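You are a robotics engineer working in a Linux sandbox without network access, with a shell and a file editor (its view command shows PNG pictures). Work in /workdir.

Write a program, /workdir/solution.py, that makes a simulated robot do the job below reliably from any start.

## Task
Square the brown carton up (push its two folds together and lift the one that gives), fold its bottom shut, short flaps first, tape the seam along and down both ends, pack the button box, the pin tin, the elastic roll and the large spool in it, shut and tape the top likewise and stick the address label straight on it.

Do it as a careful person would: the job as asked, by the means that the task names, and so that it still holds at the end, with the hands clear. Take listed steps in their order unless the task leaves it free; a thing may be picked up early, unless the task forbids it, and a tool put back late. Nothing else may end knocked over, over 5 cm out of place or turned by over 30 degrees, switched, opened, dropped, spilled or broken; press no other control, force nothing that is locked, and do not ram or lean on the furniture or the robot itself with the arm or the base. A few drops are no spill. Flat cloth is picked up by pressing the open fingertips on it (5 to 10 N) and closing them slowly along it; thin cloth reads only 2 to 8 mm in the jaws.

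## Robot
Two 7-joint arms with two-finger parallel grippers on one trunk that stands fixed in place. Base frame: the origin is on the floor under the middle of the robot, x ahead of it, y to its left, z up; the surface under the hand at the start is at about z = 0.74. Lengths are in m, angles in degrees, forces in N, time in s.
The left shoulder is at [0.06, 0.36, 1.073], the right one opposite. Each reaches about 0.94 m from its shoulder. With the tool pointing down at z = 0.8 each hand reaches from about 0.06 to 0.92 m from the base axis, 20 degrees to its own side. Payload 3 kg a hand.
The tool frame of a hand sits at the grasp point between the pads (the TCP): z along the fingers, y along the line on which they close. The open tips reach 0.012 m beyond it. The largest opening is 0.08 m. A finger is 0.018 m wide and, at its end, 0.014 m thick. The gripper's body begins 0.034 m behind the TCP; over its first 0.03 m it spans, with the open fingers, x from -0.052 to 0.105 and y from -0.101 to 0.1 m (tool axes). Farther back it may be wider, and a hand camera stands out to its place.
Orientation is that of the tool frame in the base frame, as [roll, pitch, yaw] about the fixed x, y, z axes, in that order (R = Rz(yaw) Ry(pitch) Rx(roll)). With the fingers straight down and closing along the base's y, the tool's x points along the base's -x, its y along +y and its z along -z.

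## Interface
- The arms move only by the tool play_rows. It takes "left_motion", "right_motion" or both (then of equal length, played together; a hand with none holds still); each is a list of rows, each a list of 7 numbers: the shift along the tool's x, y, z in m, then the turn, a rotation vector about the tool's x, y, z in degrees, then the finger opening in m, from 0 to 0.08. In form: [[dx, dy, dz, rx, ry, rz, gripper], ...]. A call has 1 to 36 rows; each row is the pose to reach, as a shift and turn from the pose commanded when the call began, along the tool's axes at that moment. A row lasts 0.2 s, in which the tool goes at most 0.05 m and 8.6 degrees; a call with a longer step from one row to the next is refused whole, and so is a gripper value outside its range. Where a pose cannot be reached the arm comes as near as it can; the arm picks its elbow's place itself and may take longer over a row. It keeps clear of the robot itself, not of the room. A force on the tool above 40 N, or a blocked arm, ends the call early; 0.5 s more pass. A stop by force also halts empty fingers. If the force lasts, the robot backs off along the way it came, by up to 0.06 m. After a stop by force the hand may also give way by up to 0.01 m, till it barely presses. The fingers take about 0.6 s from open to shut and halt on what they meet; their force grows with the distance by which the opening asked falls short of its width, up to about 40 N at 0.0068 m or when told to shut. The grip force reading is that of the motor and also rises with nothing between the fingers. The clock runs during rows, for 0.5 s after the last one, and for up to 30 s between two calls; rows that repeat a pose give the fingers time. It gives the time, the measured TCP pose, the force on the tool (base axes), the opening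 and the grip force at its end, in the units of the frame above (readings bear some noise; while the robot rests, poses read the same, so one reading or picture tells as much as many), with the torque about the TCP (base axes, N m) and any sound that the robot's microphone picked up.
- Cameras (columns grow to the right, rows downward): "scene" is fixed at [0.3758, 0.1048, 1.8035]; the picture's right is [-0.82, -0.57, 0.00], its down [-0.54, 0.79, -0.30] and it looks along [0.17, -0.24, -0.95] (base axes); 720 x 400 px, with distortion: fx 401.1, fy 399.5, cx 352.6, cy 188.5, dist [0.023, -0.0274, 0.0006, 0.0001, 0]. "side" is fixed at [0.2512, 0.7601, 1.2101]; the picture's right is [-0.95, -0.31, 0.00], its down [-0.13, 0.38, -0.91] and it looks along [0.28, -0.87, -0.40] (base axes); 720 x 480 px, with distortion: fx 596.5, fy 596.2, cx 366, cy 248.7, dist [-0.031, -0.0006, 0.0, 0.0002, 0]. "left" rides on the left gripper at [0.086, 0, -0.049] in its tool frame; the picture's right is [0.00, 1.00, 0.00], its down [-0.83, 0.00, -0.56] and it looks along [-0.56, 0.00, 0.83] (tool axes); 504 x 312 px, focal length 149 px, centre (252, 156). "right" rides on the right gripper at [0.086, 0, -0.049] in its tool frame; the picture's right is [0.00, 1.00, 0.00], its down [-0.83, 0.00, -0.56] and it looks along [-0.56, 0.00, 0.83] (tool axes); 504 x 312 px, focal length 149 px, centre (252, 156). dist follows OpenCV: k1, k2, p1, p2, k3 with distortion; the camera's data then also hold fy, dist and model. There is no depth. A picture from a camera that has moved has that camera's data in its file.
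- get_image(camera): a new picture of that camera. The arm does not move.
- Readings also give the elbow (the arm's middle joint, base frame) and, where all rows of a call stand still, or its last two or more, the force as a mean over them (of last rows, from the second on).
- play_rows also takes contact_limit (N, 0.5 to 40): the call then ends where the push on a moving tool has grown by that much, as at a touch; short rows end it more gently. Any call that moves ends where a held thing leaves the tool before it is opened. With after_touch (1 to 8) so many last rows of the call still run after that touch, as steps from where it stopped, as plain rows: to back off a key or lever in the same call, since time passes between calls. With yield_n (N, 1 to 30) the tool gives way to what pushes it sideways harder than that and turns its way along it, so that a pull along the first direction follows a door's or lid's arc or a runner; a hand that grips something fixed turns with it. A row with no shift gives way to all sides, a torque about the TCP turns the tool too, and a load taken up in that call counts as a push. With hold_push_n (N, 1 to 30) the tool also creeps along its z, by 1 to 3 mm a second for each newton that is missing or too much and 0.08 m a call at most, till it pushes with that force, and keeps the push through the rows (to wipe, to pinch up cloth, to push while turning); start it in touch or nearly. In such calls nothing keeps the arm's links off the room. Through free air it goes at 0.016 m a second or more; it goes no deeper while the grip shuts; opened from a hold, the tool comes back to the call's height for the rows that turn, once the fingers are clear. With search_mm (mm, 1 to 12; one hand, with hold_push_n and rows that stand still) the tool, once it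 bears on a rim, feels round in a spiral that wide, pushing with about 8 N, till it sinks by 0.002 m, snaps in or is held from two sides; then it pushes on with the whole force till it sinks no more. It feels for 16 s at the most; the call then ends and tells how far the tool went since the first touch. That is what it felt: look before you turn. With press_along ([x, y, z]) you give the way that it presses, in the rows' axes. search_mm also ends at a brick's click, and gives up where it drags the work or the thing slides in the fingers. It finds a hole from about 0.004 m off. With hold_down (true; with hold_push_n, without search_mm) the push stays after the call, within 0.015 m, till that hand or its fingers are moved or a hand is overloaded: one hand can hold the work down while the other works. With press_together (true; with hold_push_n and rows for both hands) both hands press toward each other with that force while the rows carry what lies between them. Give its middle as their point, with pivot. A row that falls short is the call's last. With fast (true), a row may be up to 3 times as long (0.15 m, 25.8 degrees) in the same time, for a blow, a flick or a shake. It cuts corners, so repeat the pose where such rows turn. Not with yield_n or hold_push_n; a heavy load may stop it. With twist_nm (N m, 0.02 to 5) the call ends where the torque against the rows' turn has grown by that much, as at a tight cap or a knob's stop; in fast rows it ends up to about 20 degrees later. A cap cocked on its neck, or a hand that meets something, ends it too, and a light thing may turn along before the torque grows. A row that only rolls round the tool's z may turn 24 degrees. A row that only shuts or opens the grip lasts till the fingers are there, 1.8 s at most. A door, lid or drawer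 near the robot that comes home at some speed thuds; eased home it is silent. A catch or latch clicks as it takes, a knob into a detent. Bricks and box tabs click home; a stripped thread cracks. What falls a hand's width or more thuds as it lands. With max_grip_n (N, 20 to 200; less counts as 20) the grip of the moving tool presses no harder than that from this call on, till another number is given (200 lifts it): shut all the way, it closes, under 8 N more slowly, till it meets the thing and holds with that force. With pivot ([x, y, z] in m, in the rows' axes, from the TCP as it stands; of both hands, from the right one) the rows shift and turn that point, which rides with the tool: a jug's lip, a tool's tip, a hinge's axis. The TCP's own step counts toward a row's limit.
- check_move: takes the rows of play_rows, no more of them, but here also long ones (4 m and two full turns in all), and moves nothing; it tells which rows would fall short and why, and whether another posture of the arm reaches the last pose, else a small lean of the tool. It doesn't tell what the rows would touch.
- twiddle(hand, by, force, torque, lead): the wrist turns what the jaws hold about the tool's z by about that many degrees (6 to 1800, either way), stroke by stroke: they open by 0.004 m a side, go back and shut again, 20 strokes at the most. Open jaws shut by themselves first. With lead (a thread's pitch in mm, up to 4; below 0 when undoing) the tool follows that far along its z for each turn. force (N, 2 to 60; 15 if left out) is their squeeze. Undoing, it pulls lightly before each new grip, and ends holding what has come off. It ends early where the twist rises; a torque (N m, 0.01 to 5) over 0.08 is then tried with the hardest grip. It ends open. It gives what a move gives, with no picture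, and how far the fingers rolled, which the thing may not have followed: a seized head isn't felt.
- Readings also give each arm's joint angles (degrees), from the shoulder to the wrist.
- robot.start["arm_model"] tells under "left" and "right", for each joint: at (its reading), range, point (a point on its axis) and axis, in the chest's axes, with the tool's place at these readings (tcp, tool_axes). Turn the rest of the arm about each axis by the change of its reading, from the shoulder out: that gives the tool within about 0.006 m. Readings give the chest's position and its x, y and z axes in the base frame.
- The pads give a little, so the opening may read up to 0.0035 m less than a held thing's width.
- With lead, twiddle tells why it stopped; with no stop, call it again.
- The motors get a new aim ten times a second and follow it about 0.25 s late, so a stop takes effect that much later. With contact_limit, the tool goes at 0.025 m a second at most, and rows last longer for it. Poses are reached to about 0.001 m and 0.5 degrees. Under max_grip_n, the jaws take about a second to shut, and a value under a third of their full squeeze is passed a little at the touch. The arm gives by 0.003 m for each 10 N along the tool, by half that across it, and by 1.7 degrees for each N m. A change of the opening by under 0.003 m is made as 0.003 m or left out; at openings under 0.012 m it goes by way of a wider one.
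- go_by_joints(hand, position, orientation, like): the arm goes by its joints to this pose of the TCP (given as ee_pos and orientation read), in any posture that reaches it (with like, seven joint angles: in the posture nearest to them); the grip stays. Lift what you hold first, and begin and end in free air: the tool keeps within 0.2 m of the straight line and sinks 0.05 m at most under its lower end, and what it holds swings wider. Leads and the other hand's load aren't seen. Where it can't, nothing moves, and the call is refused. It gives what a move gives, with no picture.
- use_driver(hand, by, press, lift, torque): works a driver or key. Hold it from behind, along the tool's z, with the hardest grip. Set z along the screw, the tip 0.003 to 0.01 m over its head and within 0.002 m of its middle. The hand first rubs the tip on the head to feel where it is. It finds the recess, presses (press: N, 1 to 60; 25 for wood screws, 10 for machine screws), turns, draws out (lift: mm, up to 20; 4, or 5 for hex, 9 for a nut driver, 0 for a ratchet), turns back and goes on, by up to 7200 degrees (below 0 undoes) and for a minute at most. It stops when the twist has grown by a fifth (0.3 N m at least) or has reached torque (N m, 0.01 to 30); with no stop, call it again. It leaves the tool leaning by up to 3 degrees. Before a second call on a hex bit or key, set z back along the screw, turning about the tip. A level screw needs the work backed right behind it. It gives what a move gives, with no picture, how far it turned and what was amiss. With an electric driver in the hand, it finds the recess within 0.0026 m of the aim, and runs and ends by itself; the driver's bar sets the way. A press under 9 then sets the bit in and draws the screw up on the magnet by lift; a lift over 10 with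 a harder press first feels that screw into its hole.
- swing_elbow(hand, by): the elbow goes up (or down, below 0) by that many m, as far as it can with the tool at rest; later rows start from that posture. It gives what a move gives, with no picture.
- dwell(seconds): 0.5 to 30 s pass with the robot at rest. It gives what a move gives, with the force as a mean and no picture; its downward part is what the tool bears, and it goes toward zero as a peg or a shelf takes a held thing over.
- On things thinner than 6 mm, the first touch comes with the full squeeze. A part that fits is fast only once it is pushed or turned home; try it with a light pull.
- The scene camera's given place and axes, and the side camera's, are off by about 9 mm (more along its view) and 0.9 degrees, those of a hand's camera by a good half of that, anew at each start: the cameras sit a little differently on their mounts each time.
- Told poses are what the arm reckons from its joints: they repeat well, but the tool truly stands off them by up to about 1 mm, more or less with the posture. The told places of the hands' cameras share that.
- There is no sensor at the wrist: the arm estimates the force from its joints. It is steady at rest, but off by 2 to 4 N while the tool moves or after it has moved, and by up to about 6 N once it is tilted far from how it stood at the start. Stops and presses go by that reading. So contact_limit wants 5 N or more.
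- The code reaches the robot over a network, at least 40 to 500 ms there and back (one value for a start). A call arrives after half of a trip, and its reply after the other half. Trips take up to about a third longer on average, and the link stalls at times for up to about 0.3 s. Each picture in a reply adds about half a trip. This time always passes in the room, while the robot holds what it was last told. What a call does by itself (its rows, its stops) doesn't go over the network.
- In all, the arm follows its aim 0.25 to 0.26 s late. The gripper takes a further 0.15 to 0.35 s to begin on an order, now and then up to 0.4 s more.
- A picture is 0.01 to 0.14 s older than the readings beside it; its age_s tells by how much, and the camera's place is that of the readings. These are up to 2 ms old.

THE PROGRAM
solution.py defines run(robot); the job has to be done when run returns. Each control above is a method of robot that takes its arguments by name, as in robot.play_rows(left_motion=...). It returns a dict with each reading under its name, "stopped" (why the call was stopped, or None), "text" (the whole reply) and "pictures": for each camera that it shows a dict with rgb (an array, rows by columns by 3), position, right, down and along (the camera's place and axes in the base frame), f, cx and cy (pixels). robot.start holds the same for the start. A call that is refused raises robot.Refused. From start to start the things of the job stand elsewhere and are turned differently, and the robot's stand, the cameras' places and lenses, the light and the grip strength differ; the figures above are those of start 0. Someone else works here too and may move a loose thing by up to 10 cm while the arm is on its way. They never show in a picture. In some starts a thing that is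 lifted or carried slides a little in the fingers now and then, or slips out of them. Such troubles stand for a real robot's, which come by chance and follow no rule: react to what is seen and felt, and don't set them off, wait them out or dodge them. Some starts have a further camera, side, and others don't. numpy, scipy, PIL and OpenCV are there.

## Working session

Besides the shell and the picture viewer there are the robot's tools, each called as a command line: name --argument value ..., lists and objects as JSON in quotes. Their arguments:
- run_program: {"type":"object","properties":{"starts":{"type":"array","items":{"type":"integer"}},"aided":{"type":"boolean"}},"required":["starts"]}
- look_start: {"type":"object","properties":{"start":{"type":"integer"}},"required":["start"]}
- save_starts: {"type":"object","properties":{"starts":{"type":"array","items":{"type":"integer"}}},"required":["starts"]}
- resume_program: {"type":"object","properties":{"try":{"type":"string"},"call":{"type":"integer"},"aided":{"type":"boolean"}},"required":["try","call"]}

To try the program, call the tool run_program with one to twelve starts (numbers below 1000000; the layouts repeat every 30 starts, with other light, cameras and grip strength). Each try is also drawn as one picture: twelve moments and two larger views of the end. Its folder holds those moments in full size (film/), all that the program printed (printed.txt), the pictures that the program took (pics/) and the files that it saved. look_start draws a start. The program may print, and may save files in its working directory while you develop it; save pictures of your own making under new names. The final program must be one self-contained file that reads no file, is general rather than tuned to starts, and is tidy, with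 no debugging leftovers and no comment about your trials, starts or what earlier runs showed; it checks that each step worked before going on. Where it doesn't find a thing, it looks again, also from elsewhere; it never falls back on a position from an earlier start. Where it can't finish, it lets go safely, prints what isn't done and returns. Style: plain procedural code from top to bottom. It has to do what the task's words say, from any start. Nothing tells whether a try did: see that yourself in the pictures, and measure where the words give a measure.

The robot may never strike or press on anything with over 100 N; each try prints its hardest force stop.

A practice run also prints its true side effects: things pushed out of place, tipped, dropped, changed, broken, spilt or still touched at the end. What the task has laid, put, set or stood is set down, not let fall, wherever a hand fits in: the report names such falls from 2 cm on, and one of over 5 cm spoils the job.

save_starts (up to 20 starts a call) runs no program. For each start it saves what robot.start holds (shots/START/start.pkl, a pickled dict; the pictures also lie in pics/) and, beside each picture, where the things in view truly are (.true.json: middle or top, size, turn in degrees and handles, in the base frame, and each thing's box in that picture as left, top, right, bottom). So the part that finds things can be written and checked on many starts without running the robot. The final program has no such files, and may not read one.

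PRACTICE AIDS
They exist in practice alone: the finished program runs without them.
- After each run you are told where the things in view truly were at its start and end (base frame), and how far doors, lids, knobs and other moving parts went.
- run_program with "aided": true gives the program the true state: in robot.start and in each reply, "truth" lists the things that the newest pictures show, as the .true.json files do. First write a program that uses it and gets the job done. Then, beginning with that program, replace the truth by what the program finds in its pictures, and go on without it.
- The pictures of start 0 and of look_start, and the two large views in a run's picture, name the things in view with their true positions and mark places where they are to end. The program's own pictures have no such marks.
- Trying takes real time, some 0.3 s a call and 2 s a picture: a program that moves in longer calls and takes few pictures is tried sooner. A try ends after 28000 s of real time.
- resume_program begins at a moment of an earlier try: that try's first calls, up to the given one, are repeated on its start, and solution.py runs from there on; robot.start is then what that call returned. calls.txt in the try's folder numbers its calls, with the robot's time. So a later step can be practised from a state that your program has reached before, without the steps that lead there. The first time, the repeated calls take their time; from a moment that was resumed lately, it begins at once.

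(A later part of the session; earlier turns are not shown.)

```bash
cd /workdir; cat src/60_tape.py
```

```text
# ---------------------------------------------------------------- taping

ROLLER = vec(-0.178, -0.034, -0.004)      # in the tool's axes
END = HALF_LONG + CARD / 2

# For each way that the gun may lie: where its handle is gripped, from its middle with the roller ahead, and its width.
HANDLE = {"tape gun": (vec(-0.038, -0.0172, 0.025), 0.022), "gun, upside down": (vec(-0.085, 0.0172, 0.025), 0.022),
          "gun, plate on the left": (vec(-0.11, 0, 0.023), 0.033),
          "gun, plate on the right": (vec(-0.11, 0, 0.023), 0.033)}

# How it is tipped a quarter further: how far to the left of its place, and the hand's rises and angles, shut and open.
TIPPING = {"gun, plate on the left": (-0.055, [(0.04, -42)], []), "gun, plate on the right": (0.015, [(0.04, 42)], []),
           "gun, upside down": (0.01, [(0.04, 25), (0.06, 50), (0.069, 76)], [(0.03, 42), (0.025, 10)])}


def gun_grip(form, rise):
    return placed(HANDLE[form][0] + rise * Z, S[form]), down(S[form][2])


def rolled(p, R, steps):
    """Waypoints that raise the hand from a pose and roll it about the gun's handle, by each (rise, angle)."""
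    return [(p + rise * Z, rot(-R[:, 0], angle) @ R) for rise, angle in steps]


def taping_place(square_x):
    """Where the carton is taped: turned so that the gun reaches both ends, its handle clear of the shoulder.

    At square_x from the robot it stands square.
    """
    x, y, _ = S["tape spot"]
    x = max(x, min(S["edge"] + 0.243, 0.53 + 1.2 * (-0.2 - y)))
    return vec(x, y, min(13 - 170 * max(0, -0.2 - y), (square_x - x) / 0.0036))


def gun_carry_pose():
    return at(S["tape spot"] + vec(-0.08, -0.2, 0), 1.08), rot(X, 90) @ down(0)


def gun_pose(height, s, rise, swing):
    """The roller s beyond the carton's middle and rise over its top, the gun swung away by swing."""
    across = heading(S["carton"][2] + 90)
    R = rot(across, -swing) @ frame(across, Z)
    return placed(vec(s, 0, height + CARD / 2 + rise), S["carton"]) - R @ ROLLER, R


def gun_seat():
    """How wide the handle shows under the camera, and how sharply it seems to end in each of the lowest rows."""
    view = look("right")
    red = view["maps"][map_of("red"), :, 130:375] > 0
    middle = 130 + int(np.median(np.r_[np.nonzero(red[170:215])[1], 122]))
    tone = np.log(cv2.GaussianBlur(view["rgb"], (0, 0), 0.8) + 10)
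    steps = abs(tone[-75:] - tone[-77:-2]).max(2)
    only_narrow = np.median(steps[:, middle - 110:middle + 110], 1) < 0.08
    return red[20:120].sum(1).mean(), np.median(steps[:, middle - 12:middle + 13], 1) * only_narrow


def sits_alike(before, now):
    end = np.argmax(before[1])
    ends_alike = before[1][end] < 0.25 or now[1][max(end - 7, 0):end + 3].max() >= 0.6 * now[1].max()
    return ends_alike and abs(now[0] - before[0]) < 0.14 * before[0]


def grip_gun(form):
    """Comes down on the handle and shuts the fingers. Tells whether they hold it; if not, they are clear again."""
    size = HANDLE[form][1]
    go("right", *gun_grip(form, 0.045), size + 0.028, step=0.02)
    if not go("right", *gun_grip(form, 0), step=0.015, hold=1, may_stop=True):
        go("right", opening=0.0, hold=5)
        if abs(width("right") - size) < 0.2 * size:
            return True
        go("right", opening=size + 0.028, hold=4)
    shift("right", 0.1 * Z)
    return False


def tip_gun(form):
    """Draws the gun to its place by the handle and tips it a quarter over, towards lying on its plate."""
    if grip_gun(form):
        (aside, tilt, back), home = TIPPING[form], S["tape gun"]
        p, R = placed(HANDLE[form][0] + aside * Y, home), down(home[2])
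        move(right=[(place_of("right") + 0.012 * Z, None)] + rolled(p, R, [(0.012, 0)] + tilt),
             step=0.008, turn=3, hold=1, may_stop=True)
        go("right", opening=0.075, hold=4)
        if back:
            move(right=rolled(p - 0.014 * R[:, 1], R, back), step=0.008, turn=4, may_stop=True)
        shift("right", -0.06 * turn_of("right")[:, 2], step=0.01, may_stop=True)


def find_lost_gun():
    """Looks for the gun, and lays it on its plate if it has come to lie otherwise."""
    S["picked"].pop("right", None)
    for _ in range(5):
        form = look_around("right", "tape gun")
        if form != "tape gun":
            form = close_in("right", form, gun_grip, (0.2, 0.13))
        if form == "tape gun":
            return
        tip_gun(form)
    raise Trouble("the tape gun does not lie down flat")


def take_gun():
    """Grips the gun and lifts it. Returns how it sat in the fingers.

    Lying flat, the heavy head twists the handle between the pads, so the hand starts gently and rolls over at once.
    """
    for _ in range(4):
        if close_in("right", "tape gun", gun_grip, (0.16, 0.07)) != "tape gun":
            find_lost_gun()
        elif grip_gun("tape gun"):
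            seat = gun_seat()
            S["tape gun"] = S.setdefault("gun's place", S["tape gun"])
            S["picked"]["right"] = gun_grip("tape gun", 0)
            move(right=rolled(*S["pose"]["right"], ((0.004, 0), (0.019, 12), (0.049, 32), (0.089, 52))),
                 step=0.005, turn=4)
            return seat
    raise Trouble("the tape gun's handle does not come between the fingers")


def bring_gun(height):
    """Brings the gun to the carton's far wall, and grips it anew if it has slid in the fingers on the way."""
    for _ in range(5):
        way = [gun_carry_pose(), gun_pose(height, 0.1, 0.13, 30), gun_pose(height, END + 0.04, 0.06, -12)]
        try:
            seat = take_gun()
            move(right=way[0], step=0.02)
            move(right=way[1:], step=0.03)
            if sits_alike(seat, gun_seat()):
                return
            move(right=way[::-1], step=0.03)
            put_back("right")
        except Lost:
            find_lost_gun()
            see_held_carton(height)
    raise Trouble("the tape gun keeps slipping")


def seam_is_taped(views, height):
    pieces = [grid(0.012, 0.008, height + CARD / 2) + s * X for s in np.linspace(-0.08, 0.08, 5)]
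    return all(scores(views, (patch(piece, "tape"), []), S["carton"])[0] > 0.1 for piece in pieces)


def tape_seam(height):
    """Lays a strip up the far wall, along the seam and down the near wall, while the left hand holds the flaps.

    Tells whether the tape was heard to run from the far wall on, in one piece.
    """
    along = heading(S["carton"][2])

    def gun(*values):
        return gun_pose(height, *values)

    def corner(side, angle, swing, radius):
        s, c = np.sin(np.radians(angle)), np.cos(np.radians(angle))
        return gun(side * (END - 0.003 + (radius + 0.003) * s), -0.003 + (radius + 0.003) * c, swing)

    def holder(*values):
        return holding_pose(height, *values)

    def hold_down(where, push):
        for rise in (-0.0075, -0.01, -0.012, -0.014):
            if go("left", *holder(*where, rise), step=0.005, hold=1, may_stop=True) or force("left")[2] > push:
                return

    def roll(poses, normal, gap, last_gap, step):
        """Rolls through poses, functions of the roller's gap, closing in till it pushes or pries the jaws."""
        free, jaws = force("right") @ normal, width("right")
        for pose in poses:
            go("right", *pose(gap), step=0.004, hold=1)
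            while force("right") @ normal - free < 4.5 and width("right") < jaws + 0.0005 and gap > last_gap:
                gap -= step
                go("right", *pose(gap), hold=1)
        return gap

    def climb_far_wall():
        """Here the roller's push pries the jaws and is hardly felt, so it closes in till the tape is heard to run.

        Returns the roller's last gap, and whether the tape took hold at the lowest height.
        """
        def push():
            return (force("right") - free) @ along

        free, gap, rises, counts = force("right"), 0.008, (-0.048, -0.03, -0.008), [0]
        go("right", *gun(END + gap, rises[0], -30), step=0.004, hold=1)
        for rise, above in zip(rises, rises[1:] + (None,)):
            while S["heard"].count("rip") == counts[-1] and push() < 8 and gap > -0.012:
                gap -= 0.0015
                go("right", *gun(END + gap, rise, -30), hold=1)
            counts.append(S["heard"].count("rip"))
            if above:
                firmer = 0.001 * (push() < 5.5)
                gap -= 2 * firmer
                move(right=[gun(END + gap + firmer, rise, -30), gun(END + gap, above, -30)], step=0.004, hold=1)
        return gap, counts[1] > 0

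    def cut(gap, free):
        """Swings the gun upright, the roller on the near wall, until the blade parts the tape."""
        for swing in (42, 37, 32, 27, 22):
            go("right", *gun(-END - gap, -0.049, swing), step=0.012, turn=4, hold=1)
            while "snap" not in S["heard"] and (free - force("right")) @ along < 3 and gap > -0.008:
                gap -= 0.0015
                go("right", *gun(-END - gap, -0.049, swing), hold=1)
            if "snap" in S["heard"]:
                return swing
        raise Trouble("the tape does not cut")

    S["heard"] = ""
    hold_down(ON_SEAM, 13)
    go("right", *gun(END + 0.025, -0.048, -22), step=0.03)
    gap, started = climb_far_wall()
    move(right=[corner(1, a, -a / 3, np.interp(a, (0, 90), (0.012, gap + 0.003))) for a in (72, 54, 36, 18, 0)],
         step=0.004, turn=4, hold=1)
    low = roll([lambda gap: gun(END - 0.011, gap, 0)], Z, 0.011, 0.001, 0.001)
    go("right", *gun(0.015, low - 0.0005, 12), step=0.008, hold=1)

    move(left=[holder(*ON_SEAM, 0.03), holder(-0.062, 0.1, -60, 40, 0.05), holder(0, 0.1, -90, 35, 0.04),
               holder(*BESIDE_SEAM, 0.01)], step=0.02)
    hold_down(BESIDE_SEAM, 16)

    move(right=[gun(0.015 - (END + 0.012) * share, low - depth, 12 + 43 * share)
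                for share, depth in ((0.25, 0.0032), (0.5, 0.0048), (0.75, 0.0057), (1, 0.006))], step=0.008, hold=1)
    move(right=[corner(-1, a, 55 + a / 3, 0.014) for a in (30, 60, 90)] + [gun(-END - 0.014, -0.011, 85)],
         step=0.005, turn=4, hold=1)
    free = force("right")
    gap = roll([lambda gap, rise=rise: gun(-END - gap, rise, 82) for rise in (-0.011, -0.024, -0.037, -0.049)],
               -along, 0.007, -0.008, 0.0015)
    whole, S["heard"] = started and "snap" not in S["heard"], ""
    swing = cut(gap + 0.002, free)
    move(right=[gun(-END - 0.04, -0.049, swing), gun(-END - 0.05, 0.08, swing)], step=0.015)
    move(left=[holder(*BESIDE_SEAM, 0.03), holder(0, 0.15, -90, 45, 0.15)], step=0.02)
    go("right", *gun_carry_pose(), step=0.02)
    return whole
```

```bash
cd /workdir; cat src/10_base.py src/40_finding.py
```

```text
"""Set up a flat carton, tape its bottom, pack four notions in it, tape its top and label it."""
import re

import cv2
import numpy as np
from scipy.optimize import least_squares
from scipy.spatial.transform import Rotation

X, Y, Z = np.eye(3)
HANDS = ("left", "right")
SIDE = {"left": 1, "right": -1}

TABLE = 0.74
TIP = 0.012                      # the fingertips reach this far beyond the TCP
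HALF_LONG, HALF_SHORT = 0.102, 0.072   # from the carton's middle to the mid-planes of its walls
WALL, FLAP, CARD = 0.101, 0.07, 0.0035
UPRIGHT, BOTTOM_UP = 0.105, 0.172      # the height of the long flaps' hinges, either way up
HOME = (0, 5, 0, 125, 0, 50, 0)          # joint angles with the elbow up and the tool down
ASIDE = np.array([0.42, 0.45, 1.1])      # where the left hand leaves the whole table to the right one

# The robot, its last reply, the poses and openings last commanded, and what has been found so far.
S = {}


class Trouble(Exception):
    """A step did not work."""


class Lost(Trouble):
    """What a hand held has left its fingers."""


# ---------------------------------------------------------------- geometry

def vec(*values):
    return np.array(values, float)


def unit(v):
    return np.asarray(v, float) / np.linalg.norm(v)


def rot(axis, degrees):
    return Rotation.from_rotvec(unit(axis) * np.radians(degrees)).as_matrix()


def heading(yaw):
    return vec(np.cos(np.radians(yaw)), np.sin(np.radians(yaw)), 0)


def wrap(angle, period=360):
    return (angle + period / 2) % period - period / 2


def at(p, z):
    return vec(p[0], p[1], z)


def frame(z, x):
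    z = unit(z)
    x = unit(x - z * (x @ z))
    return np.c_[x, np.cross(z, x), z]


def aim(yaw, slope):
    """The tool pointing towards yaw, slope degrees below the horizon, its camera on top."""
    return rot(Z, yaw) @ rot(Y, slope) @ frame(X, Z)


def down(yaw=0):
    """The tool pointing straight down, its camera looking towards yaw."""
    return rot(Z, yaw) @ frame(-Z, -X)


def angle_between(A, B):
    return np.degrees(Rotation.from_matrix(A.T @ B).magnitude())


def yaw_of(direction):
    return np.degrees(np.arctan2(direction[1], direction[0]))


def wrist_turn(hand, A, B):
    """The turn about the upright from A to B that stays within the wrist's range; 0 unless both point down."""
    if max(A[2, 2], B[2, 2]) > -0.8:
        return 0.0
    middle = -65 * SIDE[hand]
    return wrap(yaw_of(-B[:, 0]) - middle) - wrap(yaw_of(-A[:, 0]) - middle)


def blend(hand, a, b, share):
    spin = wrist_turn(hand, a[1], b[1])
    rest = Rotation.from_matrix(a[1].T @ rot(Z, -spin) @ b[1]).as_rotvec()
    return a[0] + (b[0] - a[0]) * share, rot(Z, spin * share) @ a[1] @ Rotation.from_rotvec(rest * share).as_matrix()


def fingertips(R, opening):
    """The outer corners of the two fingertips, from the TCP."""
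    return np.array([[x, y * (opening / 2 + 0.014), TIP] for x in (0.009, -0.009) for y in (1, -1)]) @ R.T


def lowest_point(R, opening):
    corners = fingertips(R, opening)
    return corners[corners[:, 2] < corners[:, 2].min() + 1e-4].mean(0)


# ---------------------------------------------------------------- moving

def measured(hand):
    reply = S["reply"]
    return (np.array(reply[hand + "_ee_pos"]),
            Rotation.from_euler("xyz", reply[hand + "_orientation"], degrees=True).as_matrix())


def force(hand):
    return np.array(S["reply"][hand + "_force"])


def width(hand):
    return S["reply"][hand + "_width"]


def place_of(hand):
    return S["pose"][hand][0]


def turn_of(hand):
    return S["pose"][hand][1]


def take_reply(reply):
    S["reply"] = reply
    S["heard"] += " ".join(line for line in reply["text"].split("\n") if line.startswith("heard"))


def plan_rows(paths, step, turn):
    """Cuts the hands' lists of waypoints (position, orientation[, opening]) into rows of equal number."""
    now = {hand: S["pose"][hand] for hand in paths}
    opening = dict(S["opening"])
    rows = {hand: [] for hand in paths}
    for i in range(max(len(path) for path in paths.values())):
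        goal, count = {}, 1
        for hand, path in paths.items():
            p, R, *grip = path[min(i, len(path) - 1)]
            goal[hand] = (now[hand][0] if p is None else p, now[hand][1] if R is None else R)
            opening[hand] = grip[0] if grip else opening[hand]
            A, B = now[hand][1], goal[hand][1]
            spin = wrist_turn(hand, A, B)
            count = max(count, np.linalg.norm(goal[hand][0] - now[hand][0]) / step,
                        (abs(spin) + angle_between(rot(Z, spin) @ A, B)) / turn)
        count = int(np.ceil(count - 1e-6))
        for hand in paths:
            rows[hand] += [blend(hand, now[hand], goal[hand], k / count) + (opening[hand],)
                           for k in range(1, count + 1)]
        now = goal
    return rows


def catch_up(hand, rows):
    """The rows, cut down to a row's longest step, for a hand that has fallen behind them."""
    last, cut = S["pose"][hand], []
    for p, R, grip in rows:
        share = 1 / max(1, np.linalg.norm(p - last[0]) / 0.049, angle_between(last[1], R) / 8.3)
        last = blend(hand, last, (p, R), share)
        cut.append(last + (grip,))
    return cut


def move(left=None, right=None, step=0.045, turn=8.0, hold=0, may_stop=False, knocked=False, **options):
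    """Takes the hands through their waypoints together. Tells whether it was stopped, where it may be."""
    paths = {hand: path if isinstance(path, list) else [path]
             for hand, path in zip(HANDS, (left, right)) if path is not None}
    rows = {hand: r + r[-1:] * hold for hand, r in plan_rows(paths, step, turn).items()}
    total, first = len(next(iter(rows.values()))), 0
    while first < total:
        end = first + 1
        while end < min(total, first + 36) and all(angle_between(turn_of(h), rows[h][end][1]) < 170 for h in rows):
            end += 1
        motions = {}
        for hand in rows:
            p0, R0 = S["pose"][hand]
            motions[hand + "_motion"] = [
                np.r_[R0.T @ (p - p0), np.degrees(Rotation.from_matrix(R0.T @ R).as_rotvec()), grip].tolist()
                for p, R, grip in rows[hand][first:end]]
        take_reply(S["robot"].play_rows(**motions, **options))
        stopped = S["reply"]["stopped"]
        if stopped or "is now the measured one" in S["reply"]["text"]:
            S["pose"] = {hand: measured(hand) for hand in HANDS}
        slip = re.search(r"row (\d+) \((left|right) hand\): the held thing left", S["reply"]["text"])
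        if slip and slip[2] not in S["picked"] and not S["lifted"]:
            # A flap has slid off the fingers, as it may.
            return move(**{hand: rows[hand][first + int(slip[1]) - 1:] for hand in rows}, may_stop=may_stop, **options)
        knock = re.search(r"row (\d+) \((left|right) hand\): the force on the tool passed", stopped or "")
        if knock and not may_stop and not knocked:
            ahead = {hand: rows[hand][min(first + int(knock[1]), end) - 1:] for hand in rows}
            if np.linalg.norm(ahead[knock[2]][0][0] - place_of(knock[2])) < 0.012:
                # The hand has not had to back off, so it was a brief knock: it goes on once, slowly.
                return move(**ahead, step=0.003, turn=3, hold=hold, knocked=True, **options)
        short = dict(re.findall(r"(left|right) hand out of reach.*?row (\d+)", S["reply"]["text"]))
        end = min([end] + [first + int(row) for row in short.values()])
        for hand in rows:
            p, R, S["opening"][hand] = rows[hand][end - 1]
            if hand in short and not stopped and np.linalg.norm(measured(hand)[0] - p) > 0.012:
                stopped = "a pose is out of reach"
            S["pose"][hand] = measured(hand) if stopped or hand in short else (p, R)
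            if hand in short:
                rows[hand][end:] = catch_up(hand, rows[hand][end:])
        if stopped and not may_stop:
            raise (Lost if "left the tool" in stopped else Trouble)(stopped)
        if stopped:
            return True
        first = end
    return False


def go(hand, p=None, R=None, opening=None, **options):
    return move(**{hand: (p, R) if opening is None else (p, R, opening)}, **options)


def shift(hand, by, **options):
    return go(hand, place_of(hand) + by, **options)


def both(poses, **options):
    """Moves through a list of {hand: waypoint}."""
    return move(**{hand: [pose[hand] for pose in poses] for hand in HANDS}, **options)


def touch(hand, by, limit=6, step=0.003):
    """Moves until something is felt."""
    if not shift(hand, by, step=step, contact_limit=limit, may_stop=True):
        raise Trouble(f"the {hand} hand felt nothing where it should have")


def reach(hand, p, R, posture=HOME):
    """Goes through free air by the joints, so that the arm ends near a known posture."""
    orientation = Rotation.from_matrix(R).as_euler("xyz", degrees=True)
    try:
        take_reply(S["robot"].go_by_joints(hand=hand, position=p.tolist(), orientation=orientation.tolist(),
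                                           like=list(posture)))
    except S["robot"].Refused:
        go(hand, p, R)
    else:
        S["pose"][hand] = measured(hand)
        if S["reply"]["stopped"]:
            raise (Lost if "left the tool" in S["reply"]["stopped"] else Trouble)(S["reply"]["stopped"])


def within_reach(hand, p):
    """Whether the hand, pointing down, gets to a place over the table."""
    return np.hypot(p[0] - 0.06, p[1] - 0.36 * SIDE[hand]) < 0.79


def put_back(hand):
    """Sets what the hand holds down where it was picked up."""
    p, R = S["picked"][hand]
    move(**{hand: [(p + 0.1 * Z, R), (p + 0.03 * Z, R)]}, step=0.02)
    go(hand, p, R, step=0.003, hold=1, contact_limit=10, may_stop=True)
    del S["picked"][hand]
    go(hand, opening=min(width(hand) + 0.028, 0.08), hold=4, max_grip_n=200)
    go(hand, p + 0.1 * Z, R, step=0.02)


def wait(seconds):
    take_reply(S["robot"].dwell(seconds=seconds))


def begin(robot):
    S.update(robot=robot, reply=robot.start, heard="", wood={}, picked={}, lifted=False, waiting=list(ITEMS))
    S["mount"] = {hand: np.zeros(6) for hand in HANDS}
    S["pose"] = {hand: measured(hand) for hand in HANDS}
    S["opening"] = {hand: 0.08 for hand in HANDS}
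# ---------------------------------------------------------------- finding

ITEMS = ("button box", "pin tin", "elastic roll", "large spool")
ROUND = ITEMS[2:]
SPOOL = ("large spool", "fallen spool")
GUN = ("tape gun", "gun, plate on the left", "gun, plate on the right", "gun, upside down")
GOOD = 0.35                      # a thing counts as found from this score on

# Where each thing is searched for at first: a pose, and the spans in x, y and yaw around it.
AREAS = {"flat carton": (vec(0.6, -0.2, 15), (0.22, 0.25, 90)), "tape gun": (vec(0.6, -0.5, 0), (0.22, 0.2, 60)),
         "label": (vec(0.7, 0.07, 0), (0.22, 0.22, 60)), "board": (vec(0.55, 0.12, 0), (0.2, 0.24, 90))}


def look_from(left, right):
    move(left=left, right=right)
    return [look(hand) for hand in HANDS]


def overview(x, y, tilt=33, apart=0.2):
    """Pictures from both hands, on either side of a place. At the usual tilt the cameras point straight down."""
    return look_from(*[(vec(x, y + apart * side, 1.05), rot(Y, tilt) @ down(0), 0.08) for side in (1, -1)])


def spans_of(name, distance, turn):
    return distance, distance, 0 if name in ROUND else turn


def survey():
    """Finds the table's edge and all things, and with them how the hands' cameras truly sit."""
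    views = look_from((vec(0.42, 0.15, 1.1), down(0)), (vec(0.42, -0.35, 1.1), down(0)))
    views += overview(0.62, -0.12) + overview(0.52, 0)
    for hand in HANDS:
        find_pads([view for view in views if view["hand"] == hand])
    S["edge"] = search(views, table_edge(), vec(0.4, -0.15, 0), (0.16, 0, 0), 0.002, 1)[0][0]
    elsewhere = [(S["edge"] + 0.2, -0.02, 12, 0.16), (0.58, -0.24, 20)]
    for name in (*AREAS, *ITEMS):
        pose, spans = AREAS.get(name) or (S["board"], spans_of(name, 0.13, 90))
        S[name], score = find(views, THINGS[name], pose, spans)
        while score < GOOD and elsewhere:
            views += overview(*elsewhere.pop(0))
            S[name], score = find(views, THINGS[name], pose, spans)
        if score < GOOD - 0.06:
            raise Trouble(f"the {name} is not to be seen")
    views += look_from((at(S["board"], 0.98), down(-90)), gun_grip("tape gun", 0.2))
    views += look_from((at(S["board"], 1.0), down(0)), (at(S["flat carton"] - 0.08 * Y, 0.98), down(90)))
    hub = edges(*circle(0.0355, 0.054), closed=True), []
    names = [name for name in (*AREAS, *ITEMS) if name != "tape gun"]
    poses = refine(views, [THINGS[name] for name in names] + [hub],
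                   [S[name] for name in names] + [at(placed(HUB, S["tape gun"]), 0)], views[:2])
    S.update(zip(names, poses))
    S["carton"] = S["flat carton"]


def plan_places():
    """Chooses where the carton lies, is turned over, packed and taped, between the gun and the things on the left."""
    edge, right = S["edge"], placed(HUB, S["tape gun"])[1] + 0.055
    things = np.r_[placed(rim(0.1, 0.085, 0, 9), S["board"]), placed(rim(0.075, 0.059, 0, 9) + 0.013 * X, S["label"])]

    def left(x):
        return things[things[:, 0] < x + 0.16, 1].min(initial=0.2)

    def place(x, room_right, room_left, wish=-0.2):
        low, high = right + room_right, left(x) - room_left
        return vec(x, np.clip(wish, low, high) if low <= high else (low + high) / 2, 0)

    S["flat spot"] = place(edge + 0.105, 0.2, 0.215)
    if abs(S["large spool"][0] - S["flat spot"][0]) < 0.055:
        S["flat spot"][1] = min(S["flat spot"][1], S["large spool"][1] - 0.328)
    S["left limit"], S["right limit"] = left(edge + 0.105), right
    S["spot"] = place(max(edge + 0.115, 0.46), 0.215, 0.205)
    S["pack spot"] = place(max(edge + 0.09, 0.46), 0.15, 0.19, -0.16)
    S["tape spot"] = place(0.58 + 0.45 * (edge - 0.395), 0.13, 0.15)


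def rest_pose(hand):
    """Clear of the carton, with the camera turned to it."""
    x, y, _ = S["carton"]
    return vec(np.clip(x - 0.04, 0.42, 0.56), y + SIDE[hand] * 0.34, 1.08), rot(X, -SIDE[hand] * 20) @ down(0)


def rest(*hands):
    hands = [hand for hand in hands if np.linalg.norm(place_of(hand) - rest_pose(hand)[0]) > 0.04
             or angle_between(turn_of(hand), rest_pose(hand)[1]) > 5]
    if hands:
        move(**{hand: [(at(place_of(hand), max(place_of(hand)[2], 1.05)), None), (rest_pose(hand)[0], None, 0.08)]
                for hand in hands}, may_stop=True)
    for hand in hands:
        reach(hand, *rest_pose(hand))


def spot_carton(views, thing, span=0.024):
    """The carton's pose and score: near where it should be, else anywhere around."""
    near = fit(views, thing, S["carton"], span, 8)
    if near[1] > GOOD + 0.12:
        return near
    far = find(views, thing, S["carton"], (0.14, 0.14, 45))
    return far if far[1] > near[1] + 0.05 else near


def see_carton(thing):
    """Updates the carton's pose from both cameras, the hands standing back. Returns the views."""
    rest(*HANDS)
    views = [look(hand) for hand in HANDS]
    pose, score = spot_carton(views, thing)
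    if score < GOOD:
        views = look_from(*[(place_of(hand) + vec(-0.08, -0.08 * SIDE[hand], 0.05), None) for hand in HANDS])
        pose, score = spot_carton(views, thing)
    if score < GOOD:
        raise Trouble("the carton does not look as it should")
    S["carton"] = pose
    return views


def see_held_carton(height):
    """Updates the pose of the carton whose long flaps the left hand holds down."""
    rest("right")
    pose, score = fit([look(hand) for hand in HANDS], carton(height, 90, 90), S["carton"], 0.014, 7)
    if score < GOOD - 0.1:
        raise Trouble("the long flaps are not shut")
    S["carton"] = pose


def see_tube():
    """Updates the pose of the carton that lies on a long wall, and returns how far its short walls have risen."""
    rest(*HANDS)
    views = [look(hand) for hand in HANDS]
    for angles, enough in (((85,), GOOD + 0.1), ((0, 16, 26, 35, 45, 60, 85), GOOD)):
        (pose, score), angle = max(((spot_carton(views, tube(a)), a) for a in angles), key=lambda found: found[0][1])
        if score > enough:
            S["carton"] = pose
            return angle
    raise Trouble("the carton does not look as it should")


def flap_angles(views, height, long, short, pair):
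    """How far the long (pair is Y) or short (X) flaps are turned in, judged by their free edges."""
    faces, found = carton(height, long, short)[1], []
    for way in (pair, -pair):
        others = [face for face in faces if not np.allclose(face[0], flap(height, way, 0)[0])]
        angles = np.arange(-110, 120, 2)
        fits = [scores(views, (edges(*face[[1, 2, 3, 0]]), others + [face]), S["carton"])[0]
                for face in (flap(height, way, angle) for angle in angles)]
        found.append(angles[np.argmax(fits)])
    return np.array(found)


def relative(points, pose):
    """The inverse of placed."""
    return (points - at(pose, TABLE)) @ rot(Z, pose[2])


def sunk(name):
    """How far an item stands below the board's top, which it may have left."""
    off_board = (abs(relative(at(S[name], 0), S["board"])[:2]) > (0.1, 0.085)).any()
    return BOARD * (name in ITEMS + SPOOL and off_board)


def as_it_lies(name):
    model, faces = THINGS[name]
    return np.c_[model[:, :3] - sunk(name) * Z, model[:, 3:]], [face - sunk(name) * Z for face in faces]


def outline(name):
    model = as_it_lies(name)[0]
    return placed(model[model[:, 7] > 0, :3], S[name])


def without_others(view):
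    """Blanks the open carton, the label and the items that still wait, so that none passes for the one in search."""
    bodies = [outline(name) for name in S["waiting"] + ["label"]]
    bodies.append(placed(np.r_[rectangle(HALF_LONG, HALF_SHORT, 0), rectangle(HALF_LONG, HALF_SHORT, UPRIGHT)],
                         S["carton"]))
    for body in bodies:
        view["maps"][:, spanned(view, body)] = -1
    return view


def look_around(hand, name):
    """Searches for a thing that is not where it was, from high over several places. Tells as what it was found."""
    middle, views = at(vec(S["edge"] + 0.2, S[name][1]), S[name][2]), []
    go(hand, at(place_of(hand), max(place_of(hand)[2], 1.0)), opening=0.08, may_stop=True)
    for back, aside in ((0.1, 0), (0.03, 0.14), (0.06, -0.12)):
        go(hand, vec(middle[0] - back, middle[1] + aside * SIDE[hand], 1.06), rot(Y, 18) @ down(0), may_stop=True)
        views.append(without_others(look(hand)) if name in ITEMS + SPOOL else look(hand))
        if len(views) > 1:
            found = {form: find(views, THINGS[form], middle, (0.25, *spans_of(form, 0.3, 180)[1:]))
                     for form in (SPOOL if name in SPOOL else GUN if name in GUN else [name])}
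            form = max(found, key=lambda form: found[form][1])
            pose, score = found[form]
            if score > GOOD + 0.08:
                S[form] = at(pose, wrap(pose[2]))
                return form
    raise Trouble(f"the {name} is not to be seen")


def still_there(eye, name):
    """Looks at a thing again and updates its pose. Tells whether it lies about where it did."""
    before = S[name]
    pose, score = fit([look(eye)], as_it_lies(name), before, 0.016, spans_of(name, 0, 9)[2])
    if score < GOOD - 0.07:
        return False
    S[name] = at(pose, before[2]) if name in ROUND else pose
    return np.hypot(*(S[name] - before)[:2]) < 0.012 and abs(S[name][2] - before[2]) < 7


def close_in(hand, name, viewpoint, rises, eye=None):
    """Comes down on a thing, looking at each of the rises, and starts anew wherever it is not as expected."""
    for _ in range(4):
        reach(hand, *viewpoint(name, rises[0]))
        for rise in rises:
            if go(hand, *viewpoint(name, rise), 0.08, step=0.03, may_stop=True) or not still_there(eye or hand, name):
                break
        else:
            return name
        name = look_around(hand, name)
    raise Trouble(f"the {name} does not stay where it is seen")
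```

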